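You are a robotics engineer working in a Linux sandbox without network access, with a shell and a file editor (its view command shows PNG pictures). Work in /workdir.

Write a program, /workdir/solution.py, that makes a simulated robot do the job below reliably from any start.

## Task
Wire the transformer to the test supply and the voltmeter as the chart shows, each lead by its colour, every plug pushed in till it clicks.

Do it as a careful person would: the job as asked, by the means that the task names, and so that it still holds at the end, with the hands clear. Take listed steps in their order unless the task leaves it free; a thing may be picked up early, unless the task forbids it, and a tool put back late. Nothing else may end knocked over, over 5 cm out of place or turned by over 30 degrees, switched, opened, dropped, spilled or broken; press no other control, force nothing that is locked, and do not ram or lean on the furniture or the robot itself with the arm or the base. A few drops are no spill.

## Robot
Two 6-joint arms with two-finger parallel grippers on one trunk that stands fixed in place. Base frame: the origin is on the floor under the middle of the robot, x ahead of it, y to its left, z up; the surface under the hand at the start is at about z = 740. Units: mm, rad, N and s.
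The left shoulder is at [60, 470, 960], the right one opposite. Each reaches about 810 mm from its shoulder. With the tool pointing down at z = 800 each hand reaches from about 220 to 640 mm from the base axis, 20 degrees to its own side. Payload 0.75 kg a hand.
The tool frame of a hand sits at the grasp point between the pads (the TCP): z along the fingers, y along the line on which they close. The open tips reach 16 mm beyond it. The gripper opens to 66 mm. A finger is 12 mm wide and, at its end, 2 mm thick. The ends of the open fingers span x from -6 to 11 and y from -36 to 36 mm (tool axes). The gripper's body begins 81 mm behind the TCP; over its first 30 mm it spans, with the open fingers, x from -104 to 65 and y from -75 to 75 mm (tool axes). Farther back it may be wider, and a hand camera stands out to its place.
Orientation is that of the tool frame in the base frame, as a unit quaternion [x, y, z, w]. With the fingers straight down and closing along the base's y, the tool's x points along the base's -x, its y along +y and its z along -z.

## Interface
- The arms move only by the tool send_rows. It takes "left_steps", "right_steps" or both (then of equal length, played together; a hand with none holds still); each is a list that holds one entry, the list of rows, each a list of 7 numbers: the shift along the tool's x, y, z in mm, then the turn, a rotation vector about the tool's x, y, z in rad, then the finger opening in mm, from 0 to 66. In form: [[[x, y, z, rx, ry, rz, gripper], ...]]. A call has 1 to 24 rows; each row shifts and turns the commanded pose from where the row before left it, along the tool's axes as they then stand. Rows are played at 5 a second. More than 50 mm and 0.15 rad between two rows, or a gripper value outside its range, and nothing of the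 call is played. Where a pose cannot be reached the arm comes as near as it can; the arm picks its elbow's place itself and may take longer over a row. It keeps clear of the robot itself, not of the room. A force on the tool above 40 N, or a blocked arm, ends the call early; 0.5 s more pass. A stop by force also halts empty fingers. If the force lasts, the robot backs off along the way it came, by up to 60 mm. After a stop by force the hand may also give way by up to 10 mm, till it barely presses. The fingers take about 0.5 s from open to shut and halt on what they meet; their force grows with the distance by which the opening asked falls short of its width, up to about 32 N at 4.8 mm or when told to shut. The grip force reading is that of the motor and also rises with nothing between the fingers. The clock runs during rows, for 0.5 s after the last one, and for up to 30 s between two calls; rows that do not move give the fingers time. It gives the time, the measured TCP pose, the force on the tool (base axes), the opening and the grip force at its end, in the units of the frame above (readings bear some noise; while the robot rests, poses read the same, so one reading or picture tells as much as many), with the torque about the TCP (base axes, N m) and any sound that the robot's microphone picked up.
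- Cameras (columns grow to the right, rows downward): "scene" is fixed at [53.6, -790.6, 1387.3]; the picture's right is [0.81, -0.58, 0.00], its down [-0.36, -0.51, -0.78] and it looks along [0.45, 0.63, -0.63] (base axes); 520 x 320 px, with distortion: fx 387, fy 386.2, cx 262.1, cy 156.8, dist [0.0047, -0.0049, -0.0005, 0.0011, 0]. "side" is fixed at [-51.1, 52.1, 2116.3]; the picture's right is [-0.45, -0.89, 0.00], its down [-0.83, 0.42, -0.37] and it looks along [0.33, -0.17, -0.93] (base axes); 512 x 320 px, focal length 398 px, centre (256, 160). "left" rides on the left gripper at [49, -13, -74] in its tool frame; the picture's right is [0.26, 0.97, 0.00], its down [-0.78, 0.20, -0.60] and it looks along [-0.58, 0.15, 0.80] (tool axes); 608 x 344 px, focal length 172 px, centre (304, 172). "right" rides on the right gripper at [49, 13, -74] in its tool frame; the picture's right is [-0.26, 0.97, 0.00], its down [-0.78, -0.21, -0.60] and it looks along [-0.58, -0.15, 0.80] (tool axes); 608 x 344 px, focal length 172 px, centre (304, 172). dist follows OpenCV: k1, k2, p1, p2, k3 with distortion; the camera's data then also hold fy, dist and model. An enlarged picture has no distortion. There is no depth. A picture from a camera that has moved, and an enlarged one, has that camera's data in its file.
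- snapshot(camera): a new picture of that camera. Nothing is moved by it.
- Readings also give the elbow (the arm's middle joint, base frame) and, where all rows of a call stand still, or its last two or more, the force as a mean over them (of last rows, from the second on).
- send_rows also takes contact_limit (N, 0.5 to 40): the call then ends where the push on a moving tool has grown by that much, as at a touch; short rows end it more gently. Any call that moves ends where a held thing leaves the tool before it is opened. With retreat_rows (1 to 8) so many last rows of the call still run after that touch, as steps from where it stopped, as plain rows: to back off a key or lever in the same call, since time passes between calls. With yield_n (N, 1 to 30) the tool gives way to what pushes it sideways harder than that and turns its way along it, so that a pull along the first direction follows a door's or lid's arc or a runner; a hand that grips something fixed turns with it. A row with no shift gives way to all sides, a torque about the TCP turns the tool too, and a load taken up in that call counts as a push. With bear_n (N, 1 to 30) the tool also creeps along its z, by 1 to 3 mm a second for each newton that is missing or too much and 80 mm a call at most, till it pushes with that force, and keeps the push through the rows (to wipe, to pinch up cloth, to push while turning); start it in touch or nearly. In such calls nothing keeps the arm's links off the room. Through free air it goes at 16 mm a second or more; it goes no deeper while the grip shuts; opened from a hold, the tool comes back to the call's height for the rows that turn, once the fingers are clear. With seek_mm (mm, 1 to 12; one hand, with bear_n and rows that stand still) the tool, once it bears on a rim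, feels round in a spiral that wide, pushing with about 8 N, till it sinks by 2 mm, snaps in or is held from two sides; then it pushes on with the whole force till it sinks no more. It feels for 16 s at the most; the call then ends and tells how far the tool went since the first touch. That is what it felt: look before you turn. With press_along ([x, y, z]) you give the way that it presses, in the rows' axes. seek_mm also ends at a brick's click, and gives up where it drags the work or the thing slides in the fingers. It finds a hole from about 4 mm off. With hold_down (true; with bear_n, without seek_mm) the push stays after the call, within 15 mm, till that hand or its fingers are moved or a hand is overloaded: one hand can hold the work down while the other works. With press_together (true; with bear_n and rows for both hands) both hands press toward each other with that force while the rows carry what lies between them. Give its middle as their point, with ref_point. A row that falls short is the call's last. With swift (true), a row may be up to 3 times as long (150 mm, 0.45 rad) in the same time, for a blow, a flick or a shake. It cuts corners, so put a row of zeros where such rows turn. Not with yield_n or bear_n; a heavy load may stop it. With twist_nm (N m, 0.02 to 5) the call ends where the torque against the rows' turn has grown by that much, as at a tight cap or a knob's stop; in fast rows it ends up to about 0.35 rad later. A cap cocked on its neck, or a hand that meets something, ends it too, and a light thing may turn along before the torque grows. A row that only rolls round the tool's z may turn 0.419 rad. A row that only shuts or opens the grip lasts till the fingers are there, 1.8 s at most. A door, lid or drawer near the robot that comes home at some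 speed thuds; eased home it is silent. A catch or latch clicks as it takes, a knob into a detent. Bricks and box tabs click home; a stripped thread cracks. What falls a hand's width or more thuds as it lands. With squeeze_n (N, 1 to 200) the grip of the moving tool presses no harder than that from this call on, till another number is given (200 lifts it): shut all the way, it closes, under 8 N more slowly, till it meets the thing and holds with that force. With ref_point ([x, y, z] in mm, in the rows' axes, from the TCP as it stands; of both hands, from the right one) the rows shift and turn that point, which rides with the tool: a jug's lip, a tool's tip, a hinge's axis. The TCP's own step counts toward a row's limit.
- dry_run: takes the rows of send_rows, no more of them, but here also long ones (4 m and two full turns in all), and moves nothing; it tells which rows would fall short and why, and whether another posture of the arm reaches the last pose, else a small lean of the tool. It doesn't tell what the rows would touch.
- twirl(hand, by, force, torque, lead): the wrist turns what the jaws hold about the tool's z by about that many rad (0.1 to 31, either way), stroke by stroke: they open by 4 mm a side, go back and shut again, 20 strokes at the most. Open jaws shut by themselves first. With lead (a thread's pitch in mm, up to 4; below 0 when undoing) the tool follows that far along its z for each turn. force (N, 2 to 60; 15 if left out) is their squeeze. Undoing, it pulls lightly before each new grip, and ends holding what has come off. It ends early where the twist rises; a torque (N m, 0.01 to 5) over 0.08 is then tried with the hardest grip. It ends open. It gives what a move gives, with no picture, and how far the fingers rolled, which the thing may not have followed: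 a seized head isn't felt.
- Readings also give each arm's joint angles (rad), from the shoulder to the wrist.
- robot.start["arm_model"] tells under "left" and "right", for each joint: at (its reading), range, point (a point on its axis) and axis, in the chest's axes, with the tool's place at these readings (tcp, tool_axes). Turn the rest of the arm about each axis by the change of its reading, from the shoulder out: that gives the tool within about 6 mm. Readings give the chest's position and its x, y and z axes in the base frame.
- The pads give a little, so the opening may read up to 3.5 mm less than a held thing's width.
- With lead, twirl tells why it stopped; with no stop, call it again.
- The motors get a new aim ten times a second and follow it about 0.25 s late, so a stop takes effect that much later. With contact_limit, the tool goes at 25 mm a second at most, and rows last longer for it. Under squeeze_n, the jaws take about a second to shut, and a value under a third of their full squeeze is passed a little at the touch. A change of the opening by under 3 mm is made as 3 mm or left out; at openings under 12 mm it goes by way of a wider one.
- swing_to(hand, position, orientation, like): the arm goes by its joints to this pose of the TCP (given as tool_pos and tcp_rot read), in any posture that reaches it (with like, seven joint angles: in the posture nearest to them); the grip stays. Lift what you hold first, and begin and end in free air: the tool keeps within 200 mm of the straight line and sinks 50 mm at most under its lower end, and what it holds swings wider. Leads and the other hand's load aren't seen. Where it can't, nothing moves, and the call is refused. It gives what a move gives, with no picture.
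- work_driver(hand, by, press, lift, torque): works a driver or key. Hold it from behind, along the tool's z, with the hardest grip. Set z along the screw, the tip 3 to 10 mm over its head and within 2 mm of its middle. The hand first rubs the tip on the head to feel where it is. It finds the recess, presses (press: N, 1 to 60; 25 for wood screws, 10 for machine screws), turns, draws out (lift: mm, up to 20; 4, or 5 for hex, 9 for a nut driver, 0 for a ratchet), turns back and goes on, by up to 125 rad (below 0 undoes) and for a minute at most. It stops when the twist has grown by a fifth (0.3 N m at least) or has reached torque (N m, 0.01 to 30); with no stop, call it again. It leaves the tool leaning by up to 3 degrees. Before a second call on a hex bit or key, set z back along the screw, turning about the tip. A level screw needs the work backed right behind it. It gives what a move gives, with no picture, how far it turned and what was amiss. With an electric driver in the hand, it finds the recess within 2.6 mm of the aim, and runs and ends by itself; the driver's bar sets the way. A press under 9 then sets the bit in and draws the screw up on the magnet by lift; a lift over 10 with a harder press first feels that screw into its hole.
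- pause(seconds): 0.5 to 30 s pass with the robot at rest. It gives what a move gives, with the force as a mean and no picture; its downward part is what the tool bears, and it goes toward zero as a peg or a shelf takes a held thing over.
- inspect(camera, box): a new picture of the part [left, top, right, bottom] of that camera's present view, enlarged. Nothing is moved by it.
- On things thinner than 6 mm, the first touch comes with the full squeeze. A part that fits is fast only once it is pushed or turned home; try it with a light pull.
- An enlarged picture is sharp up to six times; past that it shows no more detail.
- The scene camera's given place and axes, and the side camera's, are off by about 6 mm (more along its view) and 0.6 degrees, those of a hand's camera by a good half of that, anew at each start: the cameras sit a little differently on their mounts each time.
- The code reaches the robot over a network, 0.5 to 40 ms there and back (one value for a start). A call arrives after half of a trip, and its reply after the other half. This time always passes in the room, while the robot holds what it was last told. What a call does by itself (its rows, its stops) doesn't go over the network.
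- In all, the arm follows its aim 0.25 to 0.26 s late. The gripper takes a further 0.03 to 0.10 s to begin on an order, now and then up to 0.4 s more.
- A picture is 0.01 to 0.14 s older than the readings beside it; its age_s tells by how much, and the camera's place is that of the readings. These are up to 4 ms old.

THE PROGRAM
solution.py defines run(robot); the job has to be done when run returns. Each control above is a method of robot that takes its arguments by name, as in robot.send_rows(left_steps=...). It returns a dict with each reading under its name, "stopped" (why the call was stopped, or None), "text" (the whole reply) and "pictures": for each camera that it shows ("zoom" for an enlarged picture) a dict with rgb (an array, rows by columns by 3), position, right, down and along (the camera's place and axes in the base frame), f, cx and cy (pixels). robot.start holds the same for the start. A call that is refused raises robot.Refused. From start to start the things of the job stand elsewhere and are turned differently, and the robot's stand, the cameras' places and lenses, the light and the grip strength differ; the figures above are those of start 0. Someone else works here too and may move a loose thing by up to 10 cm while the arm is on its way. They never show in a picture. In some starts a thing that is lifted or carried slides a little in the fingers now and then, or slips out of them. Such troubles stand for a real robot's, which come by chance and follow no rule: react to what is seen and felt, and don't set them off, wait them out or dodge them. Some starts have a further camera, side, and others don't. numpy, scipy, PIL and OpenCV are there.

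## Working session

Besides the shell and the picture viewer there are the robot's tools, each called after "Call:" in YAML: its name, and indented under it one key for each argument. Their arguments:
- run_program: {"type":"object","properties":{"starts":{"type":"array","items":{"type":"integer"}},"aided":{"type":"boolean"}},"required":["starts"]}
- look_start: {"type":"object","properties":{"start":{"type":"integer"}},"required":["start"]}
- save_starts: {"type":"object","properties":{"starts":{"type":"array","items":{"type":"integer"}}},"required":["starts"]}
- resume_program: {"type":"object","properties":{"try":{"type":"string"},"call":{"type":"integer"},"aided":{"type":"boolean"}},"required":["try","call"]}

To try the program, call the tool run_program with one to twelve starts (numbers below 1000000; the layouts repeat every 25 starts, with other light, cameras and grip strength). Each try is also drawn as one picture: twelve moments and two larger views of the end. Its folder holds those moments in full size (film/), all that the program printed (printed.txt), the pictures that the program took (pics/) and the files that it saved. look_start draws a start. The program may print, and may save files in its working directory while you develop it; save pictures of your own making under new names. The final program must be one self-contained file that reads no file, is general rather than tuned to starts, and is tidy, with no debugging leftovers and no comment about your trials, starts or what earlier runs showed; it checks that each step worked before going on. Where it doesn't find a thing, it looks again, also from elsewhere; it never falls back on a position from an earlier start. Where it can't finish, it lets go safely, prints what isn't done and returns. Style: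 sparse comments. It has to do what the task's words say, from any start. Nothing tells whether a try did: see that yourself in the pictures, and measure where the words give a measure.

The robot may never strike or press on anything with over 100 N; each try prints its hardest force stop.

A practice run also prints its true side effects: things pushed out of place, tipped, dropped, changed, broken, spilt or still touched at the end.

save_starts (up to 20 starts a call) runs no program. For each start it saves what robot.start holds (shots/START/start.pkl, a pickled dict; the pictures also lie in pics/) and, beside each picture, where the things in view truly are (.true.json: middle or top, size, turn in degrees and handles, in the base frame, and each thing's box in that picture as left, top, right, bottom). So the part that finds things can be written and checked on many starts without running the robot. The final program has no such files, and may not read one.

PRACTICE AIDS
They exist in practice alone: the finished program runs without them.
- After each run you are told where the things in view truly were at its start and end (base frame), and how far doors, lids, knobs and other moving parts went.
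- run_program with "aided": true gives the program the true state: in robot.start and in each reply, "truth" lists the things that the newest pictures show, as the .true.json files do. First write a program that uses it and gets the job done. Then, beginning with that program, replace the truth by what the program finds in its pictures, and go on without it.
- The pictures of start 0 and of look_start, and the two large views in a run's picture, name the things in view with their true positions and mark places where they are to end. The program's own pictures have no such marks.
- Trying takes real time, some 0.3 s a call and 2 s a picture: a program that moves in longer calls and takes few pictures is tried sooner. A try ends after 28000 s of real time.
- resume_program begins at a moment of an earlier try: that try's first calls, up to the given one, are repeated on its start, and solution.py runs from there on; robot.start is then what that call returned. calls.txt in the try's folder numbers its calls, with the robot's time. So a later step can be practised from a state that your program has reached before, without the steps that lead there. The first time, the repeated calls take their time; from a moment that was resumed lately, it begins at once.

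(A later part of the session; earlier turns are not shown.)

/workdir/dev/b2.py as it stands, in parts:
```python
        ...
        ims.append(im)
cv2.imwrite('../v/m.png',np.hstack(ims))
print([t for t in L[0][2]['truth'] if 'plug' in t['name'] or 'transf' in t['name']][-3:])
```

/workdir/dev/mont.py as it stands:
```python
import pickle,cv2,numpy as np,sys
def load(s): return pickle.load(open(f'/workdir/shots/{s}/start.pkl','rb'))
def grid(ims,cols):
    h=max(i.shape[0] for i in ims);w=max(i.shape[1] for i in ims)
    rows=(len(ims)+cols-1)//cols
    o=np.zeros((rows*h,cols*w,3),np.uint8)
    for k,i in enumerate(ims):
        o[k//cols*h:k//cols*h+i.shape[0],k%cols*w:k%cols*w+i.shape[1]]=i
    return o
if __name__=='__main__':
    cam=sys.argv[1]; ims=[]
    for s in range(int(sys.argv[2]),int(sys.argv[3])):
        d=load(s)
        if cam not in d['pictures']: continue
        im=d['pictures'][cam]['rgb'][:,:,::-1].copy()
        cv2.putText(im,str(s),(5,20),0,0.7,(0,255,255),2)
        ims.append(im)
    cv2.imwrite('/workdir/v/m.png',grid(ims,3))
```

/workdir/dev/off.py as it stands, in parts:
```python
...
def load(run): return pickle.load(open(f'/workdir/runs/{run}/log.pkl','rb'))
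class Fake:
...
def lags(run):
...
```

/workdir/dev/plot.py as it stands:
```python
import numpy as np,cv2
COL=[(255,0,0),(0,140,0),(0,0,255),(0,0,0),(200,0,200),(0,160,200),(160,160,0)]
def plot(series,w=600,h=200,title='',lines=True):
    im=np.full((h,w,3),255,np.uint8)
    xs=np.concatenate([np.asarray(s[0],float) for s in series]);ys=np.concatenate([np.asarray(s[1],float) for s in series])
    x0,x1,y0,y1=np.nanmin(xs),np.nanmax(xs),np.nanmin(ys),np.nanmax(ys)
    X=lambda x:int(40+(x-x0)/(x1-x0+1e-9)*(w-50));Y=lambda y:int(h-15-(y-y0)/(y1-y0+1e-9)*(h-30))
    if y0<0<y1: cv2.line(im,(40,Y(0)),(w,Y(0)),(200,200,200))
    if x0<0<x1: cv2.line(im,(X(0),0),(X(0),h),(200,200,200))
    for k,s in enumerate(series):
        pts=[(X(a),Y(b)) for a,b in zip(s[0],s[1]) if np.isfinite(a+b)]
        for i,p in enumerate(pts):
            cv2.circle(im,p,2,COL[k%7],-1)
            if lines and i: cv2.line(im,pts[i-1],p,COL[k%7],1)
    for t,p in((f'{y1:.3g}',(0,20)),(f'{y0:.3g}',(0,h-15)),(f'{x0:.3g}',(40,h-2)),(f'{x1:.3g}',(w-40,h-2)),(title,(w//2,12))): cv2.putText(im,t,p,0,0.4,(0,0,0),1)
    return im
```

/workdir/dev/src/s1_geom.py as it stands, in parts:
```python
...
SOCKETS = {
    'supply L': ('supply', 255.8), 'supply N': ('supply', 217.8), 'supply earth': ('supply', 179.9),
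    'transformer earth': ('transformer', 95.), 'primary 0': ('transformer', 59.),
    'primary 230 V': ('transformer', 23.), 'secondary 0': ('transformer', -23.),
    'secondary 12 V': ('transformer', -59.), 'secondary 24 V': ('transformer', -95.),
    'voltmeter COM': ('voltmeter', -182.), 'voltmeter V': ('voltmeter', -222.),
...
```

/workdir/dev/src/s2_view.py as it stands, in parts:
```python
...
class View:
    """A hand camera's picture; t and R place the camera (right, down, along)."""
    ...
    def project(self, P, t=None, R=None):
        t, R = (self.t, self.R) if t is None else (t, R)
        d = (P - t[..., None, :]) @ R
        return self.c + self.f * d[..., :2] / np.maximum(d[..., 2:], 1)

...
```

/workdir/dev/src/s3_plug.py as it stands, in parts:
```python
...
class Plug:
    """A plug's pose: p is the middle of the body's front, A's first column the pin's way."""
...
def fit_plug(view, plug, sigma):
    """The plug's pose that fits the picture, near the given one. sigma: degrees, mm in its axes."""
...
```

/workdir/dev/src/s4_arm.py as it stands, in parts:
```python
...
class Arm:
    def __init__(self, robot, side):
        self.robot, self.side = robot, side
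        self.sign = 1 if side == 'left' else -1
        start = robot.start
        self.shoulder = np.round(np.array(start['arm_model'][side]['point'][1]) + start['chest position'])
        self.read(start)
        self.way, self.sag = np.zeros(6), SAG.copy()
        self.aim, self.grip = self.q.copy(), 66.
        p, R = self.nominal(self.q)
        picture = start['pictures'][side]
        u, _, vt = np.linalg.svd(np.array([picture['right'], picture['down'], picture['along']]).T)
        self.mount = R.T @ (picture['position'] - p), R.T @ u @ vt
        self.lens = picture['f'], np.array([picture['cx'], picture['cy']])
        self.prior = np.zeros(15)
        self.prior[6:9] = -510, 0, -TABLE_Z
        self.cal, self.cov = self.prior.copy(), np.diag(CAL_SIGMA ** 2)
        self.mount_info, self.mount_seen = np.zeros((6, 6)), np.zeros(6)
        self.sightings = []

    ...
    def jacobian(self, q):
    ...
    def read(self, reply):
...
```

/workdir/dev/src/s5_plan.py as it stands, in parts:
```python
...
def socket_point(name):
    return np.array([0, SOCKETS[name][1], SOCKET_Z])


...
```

```bash
cd /workdir; grep -v '^$' runs/010_start3/printed.txt | cut -c1-420
```

```text
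 go True room 22 0 [-1.22  0.12  1.83  0.86  1.06  1.53] err [ 4.  5.  3. -6. -8.  5.] [ 0.4   0.11 -3.81]
0 True (np.int64(561), np.int64(786), np.float64(0.394998219716831))
 go True room 69 0 [-1.01  0.07  2.11  0.96  0.33  1.59] err [ -1.   1.  -5. -12.   8.  13.] [ 0.29 -0.06  0.34]
1 True (np.int64(658), np.int64(756), np.float64(0.0187791437438475))
 go True room 48 0 [-0.99  0.13  2.17  0.96  1.05  1.32] err [-1. -5. -1. 13.  2.  7.] [ 1.73 -0.85  3.43]
2 True (np.int64(526), np.int64(568), np.float64(0.01100683871159531))
 go True room 46 0 [-0.97  0.31  2.01  1.05  0.7   0.84] err [ 1.  3.  6.  5. -4.  0.] [-0.77  1.28 -2.75]
3 True (np.int64(447), np.int64(505), np.float64(0.010767804793432546))
 go True room 47 0 [-0.77  0.35  2.08  1.01  0.61  1.52] err [-1. -1.  2. -4. -0. -4.] [-1.21  0.06 -0.42]
4 True (np.int64(437), np.int64(440), np.float64(0.011224408164482188))
 go True room 59 0 [-0.86  0.44  1.91  0.94  0.42  1.33] err [-5.  3. -6. -2.  3. -5.] [-0.55 -2.57  0.1 ]
5 True (np.int64(501), np.int64(551), np.float64(0.010725678082503085))
 go True room 37 0 [-0.94 -0.07  2.35  0.63  0.74  1.5 ] err [  4. -12.   0.  -7.  -3.   5.] [ 0.4  -0.29  3.25]
6 True (np.int64(432), np.int64(482), np.float64(0.008974364378129861))
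cal [-0.55  0.25 -0.23  1.8   0.97  3.04] [-518.69  -48.68 -743.29] [ 0.    0.23 -0.34] [ 2.21  4.8  -3.19]
brown [(array([-142.,  187.,    6.]), 0, 0.86), (array([-138.,  114.,    6.]), -10, 0.72), (array([-300.,  176.,    6.]), 70, 0.56), (array([-186.,  192.,    6.]), 170, 0.5), (array([-304.,  136.,    6.]), -90, 0.45)]
grasp 1.079385167428406 25 0 [-0.81  0.44  2.23  1.06  0.34  1.25]
 go True room 21 0 [-0.81  0.3   2.23  0.78  0.42  1.55] err [  7.  -3.   0. -11.  -1.  15.] [1.15 1.58 0.81]
fit [-124.94  184.57    6.61] -2.3057085344938653 0.8539090118832069 0.82
 down [-1.32  0.35 -2.54] [ 0.36  0.21 -0.12] [ 1.9 -2.6  5.7]
 down [-2.19  0.66 -1.79] [ 0.46  0.34 -0.25] [-1.8 -0.2  5.3]
 down [ 1.1  -2.08  1.85] [-0.66 -0.19  0.22] [-8.2  6.2  7.9]
 gap 11.8
 plan tip [35.34  0.   26.47]
 held tip [32.58  0.11 33.48] axis 33.5 0.5 bench tip [-109.37  180.84    0.9 ] 0.53 0.46
 held tip [33.45 -0.45 27.85] axis 21.1 -0.6 bench tip [-109.52  183.05   57.76] 0.58 0.62
ins 0.0 -0.0
 go True room 34 0 [-0.49  0.26  2.18  0.36  0.37  2.25] err [ -4.  -1.  -3.  13.   3. -13.] [ 0.92 -0.97  1.34]
 held tip [33.35 -0.46 28.03] axis 21.4 -0.7 bench tip [-33.82 259.23  44.14] 0.61 0.66
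 panel True (np.int64(180), np.int64(180), np.float64(0.013011309738248976)) [0.57 0.14 0.75]
 near 20 [-18.72  -0.93  -0.3 ] [ 0.03 -0.02] [-11.7   6.2   3.2]
 near 12 [-12.87  -1.17  -0.89] [ 0.28 -0.37] [-12.5   5.4   2.6]
 near 6 [-8.12  1.55 -0.15] [ 0.51 -0.15] [-11.5   4.7   4.7]
 near 2 [-1.25 -0.64  0.46] [-0.14  0.33] [-11.3   4.2   3.4]
 held tip [33.35 -0.54 28.03] axis 21.5 -0.7 bench tip [ -1.25 255.24  46.45] 0.58 0.66
 push [ 0.58 -0.14 -0.73] [-0.01 -0.01] F [-17.5   5.    5.5] lead [ 7.25 -1.75  5.01] 40.0 ["left joints allow a turn about the tool's z of: [0.698, -5.411]"]
 push [ 0.85 -0.05 -1.  ] [-0.12 -0.53] F [-21.2   7.2   5.8] lead [ 9.84 -1.65  5.68] 40.7 ["left joints allow a turn about the tool's z of: [0.524, -5.411]"]
 push [ 4.   -0.06 -1.21] [ 0.09 -0.51] F [-18.5   5.2   6.2] lead [10.08 -1.13  6.79] 41.4 ["left joints allow a turn about the tool's z of: [0.698, -5.411]"]
 push [ 6.4  -0.13 -1.35] [-0.11 -0.13] F [-17.5   5.    6.2] lead [10.61 -1.04  8.11] 42.1 ["left joints allow a turn about the tool's z of: [0.698, -5.411]"]
 held tip [33.34 -0.52 27.77] axis 21.5 -0.7 bench tip [  6.29 255.66  44.89] 0.54 0.66
 push [ 6.84 -0.04 -1.27] [ 0.06 -0.3 ] F [-17.1   4.2   2.1] lead [8.96 0.52 7.39] 42.9 ["left joints allow a turn about the tool's z of: [0.524, -5.411]"]
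 push [ 7.85  0.11 -1.42] [-0.01 -0.64] F [-23.8   6.5   5.9] lead [10.8   0.62  8.42] 43.6 ["left joints allow a turn about the tool's z of: [0.524, -5.411]"]
 push [ 8.54  0.33 -1.77] [-0.14 -0.48] F [-24.2   7.3   7.4] lead [13.24  0.26 10.09] 44.3 ["left joints allow a turn about the tool's z of: [0.524, -5.411]"]
 push [ 8.85  0.21 -1.74] [ 0.25 -0.42] F [-24.2   5.5   7.5] lead [15.43 -0.14 11.54] 45.0 ["left joints allow a turn about the tool's z of: [0.524, -5.411]"]
 held tip [33.37 -0.22 27.55] axis 21.4 -0.3 bench tip [  8.69 255.7   44.73] 0.53 0.68
 push [11.16  0.11 -1.88] [ 0.25 -0.64] F [-27.7   6.    6.6] lead [15.87  0.   13.06] 45.9 ["left joints allow a turn about the tool's z of: [0.524, -5.411]"]
 push [13.01  0.35 -2.13] [ 0.39 -0.34] F [-30.5  10.3   3.8] lead [16.19 -1.12 14.83] 46.6 ["left joints allow a turn about the tool's z of: [0.524, -5.411]", 'heard: snap']
 push [13.28  0.55 -2.  ] [ 0.19 -0.64] F [-22.    4.2  -1.1] lead [13.56  2.78 13.95] 47.3 ["left joints allow a turn about the tool's z of: [0.524, -5.411]"]
 push [13.4   0.45 -2.03] [ 0.02 -0.78] F [-14.   -0.9  -4.1] lead [18.17  1.33 24.9 ] 48.0 ["left joints allow a turn about the tool's z of: [0.524, -5.411]"]
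 held tip [33.94 -0.33 26.24] axis 19.9 -0.5 bench tip [ 13.32 256.1   45.86] 0.51 0.73
 push [13.65  0.37 -1.9 ] [ 0.23 -0.85] F [-16.9   0.3  -2.5] lead [20.48  1.13 26.37] 48.8 ["left joints allow a turn about the tool's z of: [0.524, -5.411]"]
 push [14.52  0.33 -1.39] [ 0.52 -0.52] F [-16.2  -0.8  -1.4] lead [22.31  1.16 27.61] 49.5 ["left joints allow a turn about the tool's z of: [0.524, -5.411]"]
 held tip [33.82 -0.73 23.42] axis 15.5 -0.7 bench tip [ 13.31 256.47  49.08] 0.43 0.63
[('brown plug', [507.0, 303.0, 788.0], -90.0, 89), ('brown plug', [387.0, 162.0, 746.0], -144.0, 90), ('rewound transformer', [587.0, 50.0, 792.0], -90.0, 0)]
 relax [15.1   0.28 -1.58] [0.17 0.2 ] F [ 3.2 -9.5 -2.4] lead [12.56  4.19 21.11] 50.4 ["left joints allow a turn about the tool's z of: [0.524, -5.411]"]
 open [19.47  4.71  0.56] [0.42 1.1 ] F [ 5.  -4.2 -7.2] lead [ 8.44 -0.11 19.61] 51.6 ["left joints allow a turn about the tool's z of: [0.524, -5.411]"]
 go True room 40 0 [-0.93 -0.09  2.35  0.62  0.74  1.51] err [  5. -17.  -4. -12.   5.  19.] [ 0.77 -0.03  5.59]
brown [(array([-134.,  116.,    6.]), -60, 0.81), (array([-160.,  289.,    6.]), 10, 0.55), (array([-209.,  259.,    6.]), -130, 0.54), (array([-166.,  166.,    6.]), -40, 0.49), (array([-84., 274.,   6.]), -20, 0.48)]
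grasp 1.4521714134231756 30 -12 [-0.59  0.51  2.11  1.81 -0.34  1.83]
 go True room 17 0 [-0.59  0.38  2.12  2.13 -0.39  1.49] err [ -1.   0.   6.   2.  -1. -25.] [-2.69  1.15 -1.77]
fit [-124.49  104.92    6.65] -53.56099536453293 0.6529948808425401 0.92
 down [-2.41  1.77 -3.37] [0.47 0.36 0.07] [ 3.6 -0.6  4. ]
 down [ 1.06 -0.1   1.  ] [-0.11 -0.15 -0.  ] [-8.2  5.9  7.5]
 down [ 0.15  0.47 -0.19] [ 0.12  0.02 -0.03] [-6.7  8.   8.2]
 gap 11.8
 plan tip [33.94  0.   29.39]
 held tip [34.05  0.31 29.48] axis 25.6 0.6 bench tip [-122.13   89.9     6.26] 0.49 0.74
 held tip [34.05  0.28 29.66] axis 25.3 0.4 bench tip [-123.1    87.6    56.56] 0.5 0.78
ins 0.16944351715890615 -10.0
 go True room 48 0 [-0.92  0.59  1.62  0.45  0.58  1.75] err [  2.   4.  -4. -10.   4.  13.] [-0.04  0.41 -1.44]
 held tip [33.19  0.5  31.12] axis 29.6 0.9 bench tip [-32.68  23.34  43.71] 0.79 0.74
 panel True (np.int64(229), np.int64(229), np.float64(0.012310860361423056)) [0.41 0.07 0.46]
 near 20 [-19.34  -3.6    2.09] [-0.47  0.13] [-0.7  1.6  4.5]
 near 12 [-14.18   3.8   -4.18] [ 0.24 -0.49] [-10.7  12.5   3.4]
 near 6 [-5.47 -0.53 -0.84] [0.01 0.01] [-11.9  13.4   3.1]
 near 2 [-1.24  0.43 -0.28] [ 0.08 -0.1 ] [-11.1  12.5   4.5]
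 held tip [41.56  0.74 35.95] axis 30.4 1.2 bench tip [ 8.43 23.34 45.65] 0.52 0.54
  STOP 100 stopped in row 3 (left hand): the force on the tool passed its limit at 40 N (the readings are from after the stop); the commanded pose is now the measured one
 seek [18.96 -1.33 -3.81] [-0.05 -2.18] F [ 7.8 -9.4  3. ] lead [0. 0. 0.] 79.9 ["left joints allow a turn about the tool's z of: [1.222, -4.887]", 'the left tool went since the first touch: [1.6, -0.6, -1.3]', 'stops so far: 1, the hardest at 40 N', 'stopped in row 3 (left hand): the force on the tool passed its limit at 40 N (the readings are from after the stop); the commanded pose is now the measured one']
 held tip [27.97  0.24 37.81] axis 53.2 1.0 bench tip [ 7.86 20.63 34.18] 0.6 0.52
[('brown plug', [507.0, 303.0, 788.0], -90.0, 90), ('brown plug', [503.0, 69.0, 787.0], -88.0, 93), ('rewound transformer', [587.0, 50.0, 792.0], -90.0, 0)]
 relax [18.74 -1.01 -2.76] [-0.42 -2.09] F [ 17.8 -16.5 -14.5] lead [ 0.9  -5.65 21.5 ] 80.7 ["left joints allow a turn about the tool's z of: [1.222, -4.887]", 'stops so far: 1, the hardest at 40 N']
 open [18.73 -4.14  6.88] [-0.5  -1.62] F [ 12.2 -14.   -7.1] lead [ 0.98 -2.74 12.29] 81.8 ["left joints allow a turn about the tool's z of: [1.222, -4.887]", 'stops so far: 1, the hardest at 40 N']
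 go True room 53 0 [-0.93 -0.09  2.35  0.62  0.74  1.51] err [ 17. -29.   2.   0.  -8.  20.] [4.33 1.94 8.46]
blue [(array([-144.,  228.,    6.]), -20, 1.0), (array([-125.,  296.,    6.]), -20, 0.96), (array([-288.,  268.,    6.]), 150, 0.57), (array([-245.,  244.,    6.]), -180, 0.52), (array([-179.,  312.,    6.]), 160, 0.5)]
grasp 2.843297643772004 25 12 [-0.68  0.37  2.38  1.48  0.21  1.07]
 go True room 21 0 [-0.68  0.21  2.37  0.89  0.27  1.68] err [  9.  -6. -11. -29. -12.  41.] [ 4.93 -3.34  4.28]
fit [-129.26  223.95    6.88] -14.667845481417636 0.9689111694044675 0.9411764705882353
 down [ 0.01 -0.01 -1.17] [-0.29  0.1  -0.6 ] [-6.1  7.4  6. ]
 down [-0.52 -3.2  -0.07] [-0.68  0.52 -0.25] [-6.6  6.3  7. ]
 down [ 1.1  -3.36 -0.22] [-0.88 -0.07 -0.18] [ 2.1 -0.6  3. ]
 gap 11.8
 plan tip [35.34  0.   26.47]
 held tip [35.31 -0.83 25.09] axis 21.4 -1.1 bench tip [-115.65  225.55    6.8 ] 0.81 0.83
 held tip [35.3  -0.65 25.22] axis 21.1 -0.9 bench tip [-114.03  222.87   59.99] 0.83 0.77
ins 0.7567310345921764 -5.0
 go True room 28 0 [-0.57  0.3   2.13  0.33  0.37  2.2 ] err [  3.   2.  -2. -29.   5.  35.] [-1.3  0.4 -1.3]
 held tip [35.12 -0.68 25.61] axis 21.8 -1.0 bench tip [-32.17 215.66  43.84] 0.84 0.83
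 panel True (np.int64(133), np.int64(137), np.float64(0.012357698476782773)) [0.45 0.01 0.13]
 near 20 [-18.67  -0.92  -0.07] [0.18 0.04] [-11.2   6.3   2.5]
 near 12 [-15.16  -2.2   -0.39] [ 1.92 -0.69] [-12.3   5.5   2.7]
 near 6 [-7.58 -0.5  -1.06] [ 1.83 -0.78] [-12.3   5.3   2.9]
 near 2 [-3.26  0.01  0.63] [-0.08  0.  ] [-11.6   5.4   2.6]
 held tip [35.06 -0.54 25.76] axis 22.0 -0.8 bench tip [ -3.25 217.67  46.48] 0.84 0.83
 push [ 0.55 -0.59  0.04] [-1.27 -0.11] F [-12.6   6.1   5.2] lead [ 1.88  3.19 -4.83] 102.8 ["left joints allow a turn about the tool's z of: [0.698, -5.411]", 'stops so far: 1, the hardest at 40 N']
 push [ 1.21 -0.01 -0.39] [-0.71 -0.05] F [-20.    8.8   6.8] lead [ 4.22  2.76 -4.48] 103.5 ["left joints allow a turn about the tool's z of: [0.698, -5.411]", 'stops so far: 1, the hardest at 40 N']
 push [ 3.25  0.17 -1.05] [ 2.17 -0.85] F [-19.1   9.3   6.9] lead [ 2.49  1.12 -4.89] 104.3 ["left joints allow a turn about the tool's z of: [0.698, -5.411]", 'stops so far: 1, the hardest at 40 N']
 push [ 3.6  -0.27 -2.2 ] [ 0.12 -0.88] F [-19.7  10.1   8.6] lead [ 3.27 -0.62 -3.85] 105.1 ["left joints allow a turn about the tool's z of: [0.698, -5.411]", 'stops so far: 1, the hardest at 40 N']
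 held tip [35.48 -0.61 24.19] axis 19.9 -0.8 bench tip [  3.42 217.73  45.4 ] 0.83 0.85
 push [ 6.81 -0.33 -2.81] [-1.68 -0.15] F [-14.4   7.6   3.8] lead [ 4.01 -1.79 -0.71] 106.1 ["left joints allow a turn about the tool's z of: [0.698, -5.411]", 'stops so far: 1, the hardest at 40 N']
 push [ 6.9  -0.23 -2.94] [ 1.53 -0.95] F [-13.2   7.3   0.8] lead [ 4.54  2.38 -0.09] 106.8 ["left joints allow a turn about the tool's z of: [0.698, -5.411]", 'stops so far: 1, the hardest at 40 N']
 push [ 7.39  0.03 -2.72] [ 0.57 -0.91] F [-6.7  3.3 -6.7] lead [10.9  -2.44 16.52] 107.5 ["left joints allow a turn about the tool's z of: [0.698, -5.411]", 'stops so far: 1, the hardest at 40 N']
 push [ 8.45 -0.21 -1.44] [-0.92 -0.21] F [-10.4   6.1  -7.3] lead [11.83 -4.82 17.98] 108.2 ["left joints allow a turn about the tool's z of: [0.698, -5.411]", 'stops so far: 1, the hardest at 40 N']
 held tip [36.34 -0.79 21.32] axis 14.8 -1.0 bench tip [  7.99 218.14  49.13] 0.82 0.8
 push [ 9.18 -0.28 -2.09] [ 1.16 -0.83] F [-26.1  13.3   7.4] lead [ 7.96 -0.91  0.27] 109.1 ["left joints allow a turn about the tool's z of: [0.698, -5.411]", 'stops so far: 1, the hardest at 40 N']
 push [ 9.28 -0.27 -2.24] [ 1.49 -1.32] F [-25.3  11.9   5.6] lead [ 5.77 -2.11 -0.02] 109.8 ["left joints allow a turn about the tool's z of: [0.698, -5.411]", 'stops so far: 1, the hardest at 40 N']
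 push [ 9.79 -0.37 -2.41] [ 0.05 -0.43] F [-4.8  0.3  9.7] lead [-0.47  2.57 -4.82] 110.5 ["left joints allow a turn about the tool's z of: [0.698, -5.411]", 'stops so far: 1, the hardest at 40 N']
 push [10.28 -0.18 -2.1 ] [-1.84 -0.27] F [-8.9 -0.3 -5.4] lead [13.31 -0.12 16.79] 111.2 ["left joints allow a turn about the tool's z of: [0.698, -5.411]", 'stops so far: 1, the hardest at 40 N']
 held tip [36.36 -0.84 20.7 ] axis 13.5 -1.2 bench tip [  9.63 218.23  49.06] 0.82 0.89
 push [10.25 -0.29 -2.28] [ 0.08 -0.79] F [-13.    5.1  -5.5] lead [13.43 -3.09 17.71] 112.0 ["left joints allow a turn about the tool's z of: [0.698, -5.411]", 'stops so far: 1, the hardest at 40 N']
 push [10.44  0.27 -1.22] [ 1.88 -1.18] F [-14.3   9.1 -10.1] lead [10.68 -4.89 16.35] 112.7 ["left joints allow a turn about the tool's z of: [0.698, -5.411]", 'stops so far: 1, the hardest at 40 N']
 held tip [36.37 -0.77 20.36] axis 12.7 -1.1 bench tip [  9.72 218.79  50.25] 0.82 0.87
[('blue plug', [406.0, 351.0, 746.0], -53.0, 90), ('blue plug', [504.0, 264.0, 788.0], -88.0, 89), ('rewound transformer', [587.0, 50.0, 792.0], -90.0, 0)]
 relax [10.38  0.24 -1.17] [ 1.73 -0.81] F [ 15.7  -8.5 -10. ] lead [ 0.63 -0.24  8.78] 113.6 ["left joints allow a turn about the tool's z of: [0.698, -5.411]", 'stops so far: 1, the hardest at 40 N']
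 open [ 9.87  0.   -0.37] [ 1.72 -0.8 ] F [ 8.4 -4.6 -8. ] lead [ 1.14 -0.03  7.97] 114.9 ["left joints allow a turn about the tool's z of: [0.698, -5.411]", 'stops so far: 1, the hardest at 40 N']
 go True room 35 0 [-0.93 -0.09  2.35  0.62  0.74  1.51] err [ 13. -19.   7.  -4.  -9.  19.] [1.65 2.56 3.75]
blue [(array([-116.,  304.,    6.]), 40, 0.99), (array([-154.,  157.,    6.]), 0, 0.53), (array([-210.,  190.,    6.]), -90, 0.53), (array([-48., 211.,   6.]), -180, 0.53), (array([-146.,  276.,    6.]), -130, 0.51)]
grasp 1.6434208175463936 20 0 [-0.86  0.46  2.13  0.67  0.4   1.59]
 go True room 21 0 [-0.86  0.33  2.12  0.52  0.51  1.76] err [  3.  -4.   3.  -1. -10.   4.] [ 0.54 -0.65  0.83]
fit [-142.    157.47    6.44] -3.1712214585559746 0.42272771512894636 0.08
 down [ 0.24  2.48 -2.03] [ 0.37  0.47 -0.34] [ 1.4 -3.3  4.8]
 down [ 0.93  1.96 -0.88] [-0.01 -0.29  0.26] [ 3.9 -2.9  6. ]
 down [-0.02  0.06  0.37] [ 0.11 -0.02  0.16] [-4.3  5.2  6.2]
 gap 1.9
 plan tip [36.5  0.  23.4]
 held tip [39.73 -1.54 24.38] axis 20.2 -6.3 bench tip [-124.78  156.67    6.99] 0.25 0.14
 held tip [41.23 -0.69 25.6 ] axis 23.2 -8.4 bench tip [-123.23  154.45   57.57] 0.29 0.18
ins 0.0 -0.0
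 go True room 28 0 [-0.88  0.54  1.72  0.43  0.6   2.  ] err [30. 11. 13.  4. 15.  1.] [ 5.66 18.99 -9.58]
 held tip [40.79 -0.89 26.62] axis 22.9 -8.2 bench tip [-20.6   75.03  44.3 ] 0.16 0.05
 panel True (np.int64(215), np.int64(224), np.float64(0.012199781122342261)) [0.23 0.3  0.04]
 near 20 [-11.23  15.26  -2.29] [ 1.67 -0.19] [-14.4  27.4   2.9]
 near 12 [-7.92 12.25 -3.86] [ 1.51 -0.69] [-14.9  33.3   4.2]
  STOP 181 stopped in row 3 (left hand): the force on the tool passed its limit at 40 N (the readings are from after the stop); the commanded pose is now the measured one
 near 6 [-3.42 18.96 -5.45] [ 2.3  -0.69] [ 6.8 -1.3  1.1]
 near 2 [ 4.5  14.33 -3.34] [ 1.92 -0.73] [-17.6  31.2   4.5]
 held tip [40.54 -1.5  26.96] axis 23.2 -9.1 bench tip [ 4.46 73.96 42.26] 0.11 0.07
  STOP 185 stopped in row 3 (left hand): the force on the tool passed its limit at 40 N (the readings are from after the stop); the commanded pose is now the measured one
 seek [15.1  22.5  -7.39] [ 3.93 -1.04] F [ 6.6 -2.   0.5] lead [0. 0. 0.] 136.9 ["left joints allow a turn about the tool's z of: [0.873, -5.236]", 'stops so far: 3, the hardest at 40 N', 'stopped in row 3 (left hand): the force on the tool passed its limit at 40 N (the readings are from after the stop); the commanded pose is now the measured one']
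 held tip [34.78 -0.65 24.09] axis 20.5 -8.7 bench tip [ 8.63 81.23 39.11] 0.13 0.13
[('blue plug', [399.0, 302.0, 749.0], 12.0, 82), ('blue plug', [504.0, 264.0, 788.0], -87.0, 90), ('rewound transformer', [587.0, 50.0, 792.0], -90.0, 0)]
 relax [14.89 21.63 -5.39] [ 3.88 -0.93] F [12.7 -6.9 -5.8] lead [ 3.43 -6.15 15.68] 137.7 ["left joints allow a turn about the tool's z of: [0.873, -5.236]", 'stops so far: 3, the hardest at 40 N']
 open [12.22 14.51 -2.4 ] [ 3.29 -0.49] F [10.6 -8.4 -6.2] lead [ 6.12  0.35 13.08] 139.0 ["left joints allow a turn about the tool's z of: [0.873, -5.236]", 'stops so far: 3, the hardest at 40 N']
```

```bash
cd /workdir/dev; cat > b3.py <<'E'
exec(open('off.py').read())
L=load(sys.argv[1]);ims=[];want=[int(x) for x in sys.argv[2:]]
idx=[i for i,e in enumerate(L) if e[0]=='plug'];print(idx)
for k in want:
    i=idx[k];n,kw,r=L[i]
    v=View(L[i-1][2]['pictures']['zoom'],kw['t'],kw['R']);v.mask=kw['mask']
    pl=fit_plug(v,Plug(kw['colour'],kw['p'],kw['A']),[3,8,2,3,1,3]);d=pl.debug
    im=v.rgb[:,:,::-1].astype(np.uint8).copy()
    for a,b,ok in zip(d['uv'],d['found'],d['ok']):
        cv2.circle(im,tuple(np.int32(a+.5)),1,(0,255,255))
        if ok: cv2.circle(im,tuple(np.int32(b+.5)),1,(255,0,255))
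    for k2 in SOCKETS: cv2.circle(im,tuple(np.int32(v.project(socket_point(k2)[None])[0]+.5)),2,(0,255,0))
    cv2.putText(im,f'{k} {pl.fit:.2f}',(110,20),0,.6,(0,0,255),2)
    ims.append(im[:,104:504])
cv2.imwrite('../v/m.png',grid(ims,4))
print([ (k,v) for e in L if e[2] for k,v in e[2].items() if 'hear' in k or 'sound' in k])
E
python b3.py 010_start3 1 2 4 5 7 8 10 12 13 14 19 23
```

```text
[27, 33, 36, 40, 47, 53, 59, 65, 69, 79, 85, 88, 92, 99, 102, 112, 118, 121, 125, 132, 138, 144, 150, 154, 164, 170, 173, 177, 184, 187]
[('heard', 'snap')]
```

View /workdir/v/m.png

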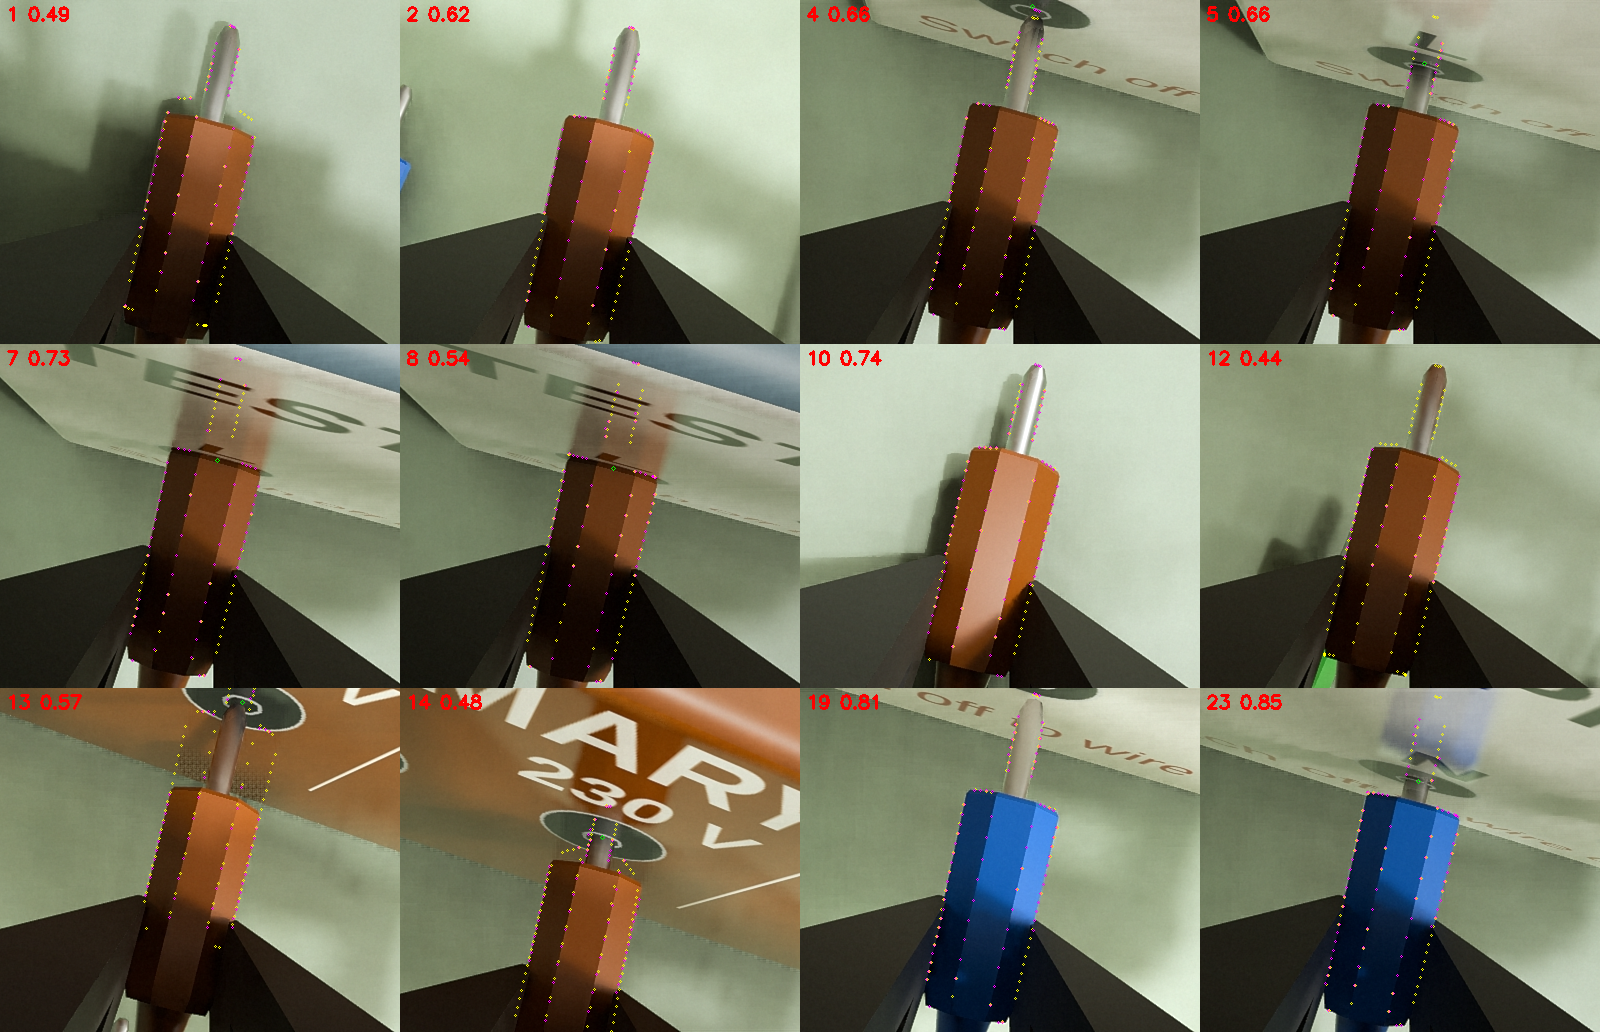

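```bash
cd /workdir/dev; cat > b4.py <<'E'
exec(open('off.py').read())
L=load('010_start3');a=Arm(Fake(L),'left')
O=lags('010_start3')
for o in O:
    if 41<=o[0]<=62:
        J=a.jacobian(o[3]);r=L[o[0]][2]
        print(o[0],'lead',(o[5]*1000).round(),'JtF',J[:3].T@o[6]/1000,'M',J[3:].T@r['left_moment'],o[6],r.get('heard'))
print(a.jacobian(O[20][3])[:3].round())
E
python b4.py
```

```text
42 lead [ -2.  -1. -13.   7.   4. -11.] JtF [ 0.54  0.68  4.61 -0.15  2.22 -0.  ] M [-0.02 -0.33 -0.33 -0.11 -0.36 -0.08] [-11.7   6.2   3.2] None
43 lead [  1.  -4.  -9.   5.  -3. -11.] JtF [ 0.11  0.99  4.89 -0.22  2.29  0.  ] M [-0.12 -0.36 -0.36  0.07 -0.37  0.06] [-12.5   5.4   2.6] None
44 lead [  1.   1. -16.   4.  -3.   0.] JtF [ 0.05 -0.14  3.81 -0.17  1.93 -0.  ] M [ 0.15  0.3   0.3  -0.12  0.32 -0.11] [-11.5   4.7   4.7] None
45 lead [  3.   1. -17.  -7.   2.   9.] JtF [-0.11  0.34  3.96 -0.21  1.91  0.  ] M [-0.05 -0.07 -0.07  0.1  -0.06  0.07] [-11.3   4.2   3.4] None
48 lead [  5.   1. -21. -13.   4.  17.] JtF [-0.79  0.34  5.81 -0.4   2.78 -0.  ] M [-0.11 -0.33 -0.33  0.08 -0.33  0.07] [-17.5   5.    5.5] None
49 lead [  7.   2. -23.  -5.  -5.   8.] JtF [-0.47  0.87  7.46 -0.42  3.61  0.  ] M [-0.05 -0.4  -0.4   0.01 -0.4  -0.01] [-21.2   7.2   5.8] None
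50 lead [  6.  -3. -15.  18. -16. -17.] JtF [-0.85  0.16  5.99 -0.41  2.96  0.  ] M [ 0.01  0.1   0.1  -0.02  0.1  -0.  ] [-18.5   5.2   6.2] None
51 lead [  6.  -5. -16.  17. -16. -17.] JtF [-0.76  0.    5.58 -0.38  2.76 -0.  ] M [ 0.15  0.3   0.3  -0.13  0.31 -0.12] [-17.5   5.    6.2] None
54 lead [  8.  -4. -22.   2.   7.   2.] JtF [-1.03  1.76  6.43 -0.46  2.89  0.  ] M [-0.12 -0.33 -0.33  0.05 -0.35  0.06] [-17.1   4.2   2.1] None
55 lead [  9.  -5. -20.  15.  -4.  -9.] JtF [-1.15  1.12  8.21 -0.56  3.94  0.  ] M [-0.09 -0.42 -0.42  0.05 -0.42  0.03] [-23.8   6.5   5.9] None
56 lead [ 13.  -7. -20.   7. -17.   2.] JtF [-0.86  0.55  8.08 -0.53  3.98  0.  ] M [ 0.04  0.05  0.05 -0.14  0.03 -0.09] [-24.2   7.3   7.4] None
57 lead [ 17.  -7. -24.  -8. -23.  15.] JtF [-1.64  0.39  7.75 -0.64  3.75  0.  ] M [0.08 0.52 0.52 0.04 0.54 0.03] [-24.2   5.5   7.5] None
60 lead [ 13. -11. -19.  18. -29.  -6.] JtF [-1.98  1.33  9.36 -0.72  4.45 -0.  ] M [ 0.15  0.53  0.53 -0.16  0.53 -0.12] [-27.7   6.    6.6] None
61 lead [ 13. -15. -20.   9. -29.  -1.] JtF [-0.57  3.3  11.85 -0.62  5.51 -0.  ] M [-0.01 -0.27 -0.27 -0.08 -0.29 -0.07] [-30.5  10.3   3.8] snap
62 lead [ 17. -17. -20.   4.  -8.  12.] JtF [-1.8   3.94  9.08 -0.75  3.85  0.  ] M [-0.03 -0.32 -0.32 -0.2  -0.38 -0.12] [-22.    4.2  -1.1] None
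[[ 165. -141. -370.   44. -142.   -0.]
 [ 417.   64.  168.   58.  125.    0.]
 [  -0. -448. -274.   15.  -64.   -0.]]
```

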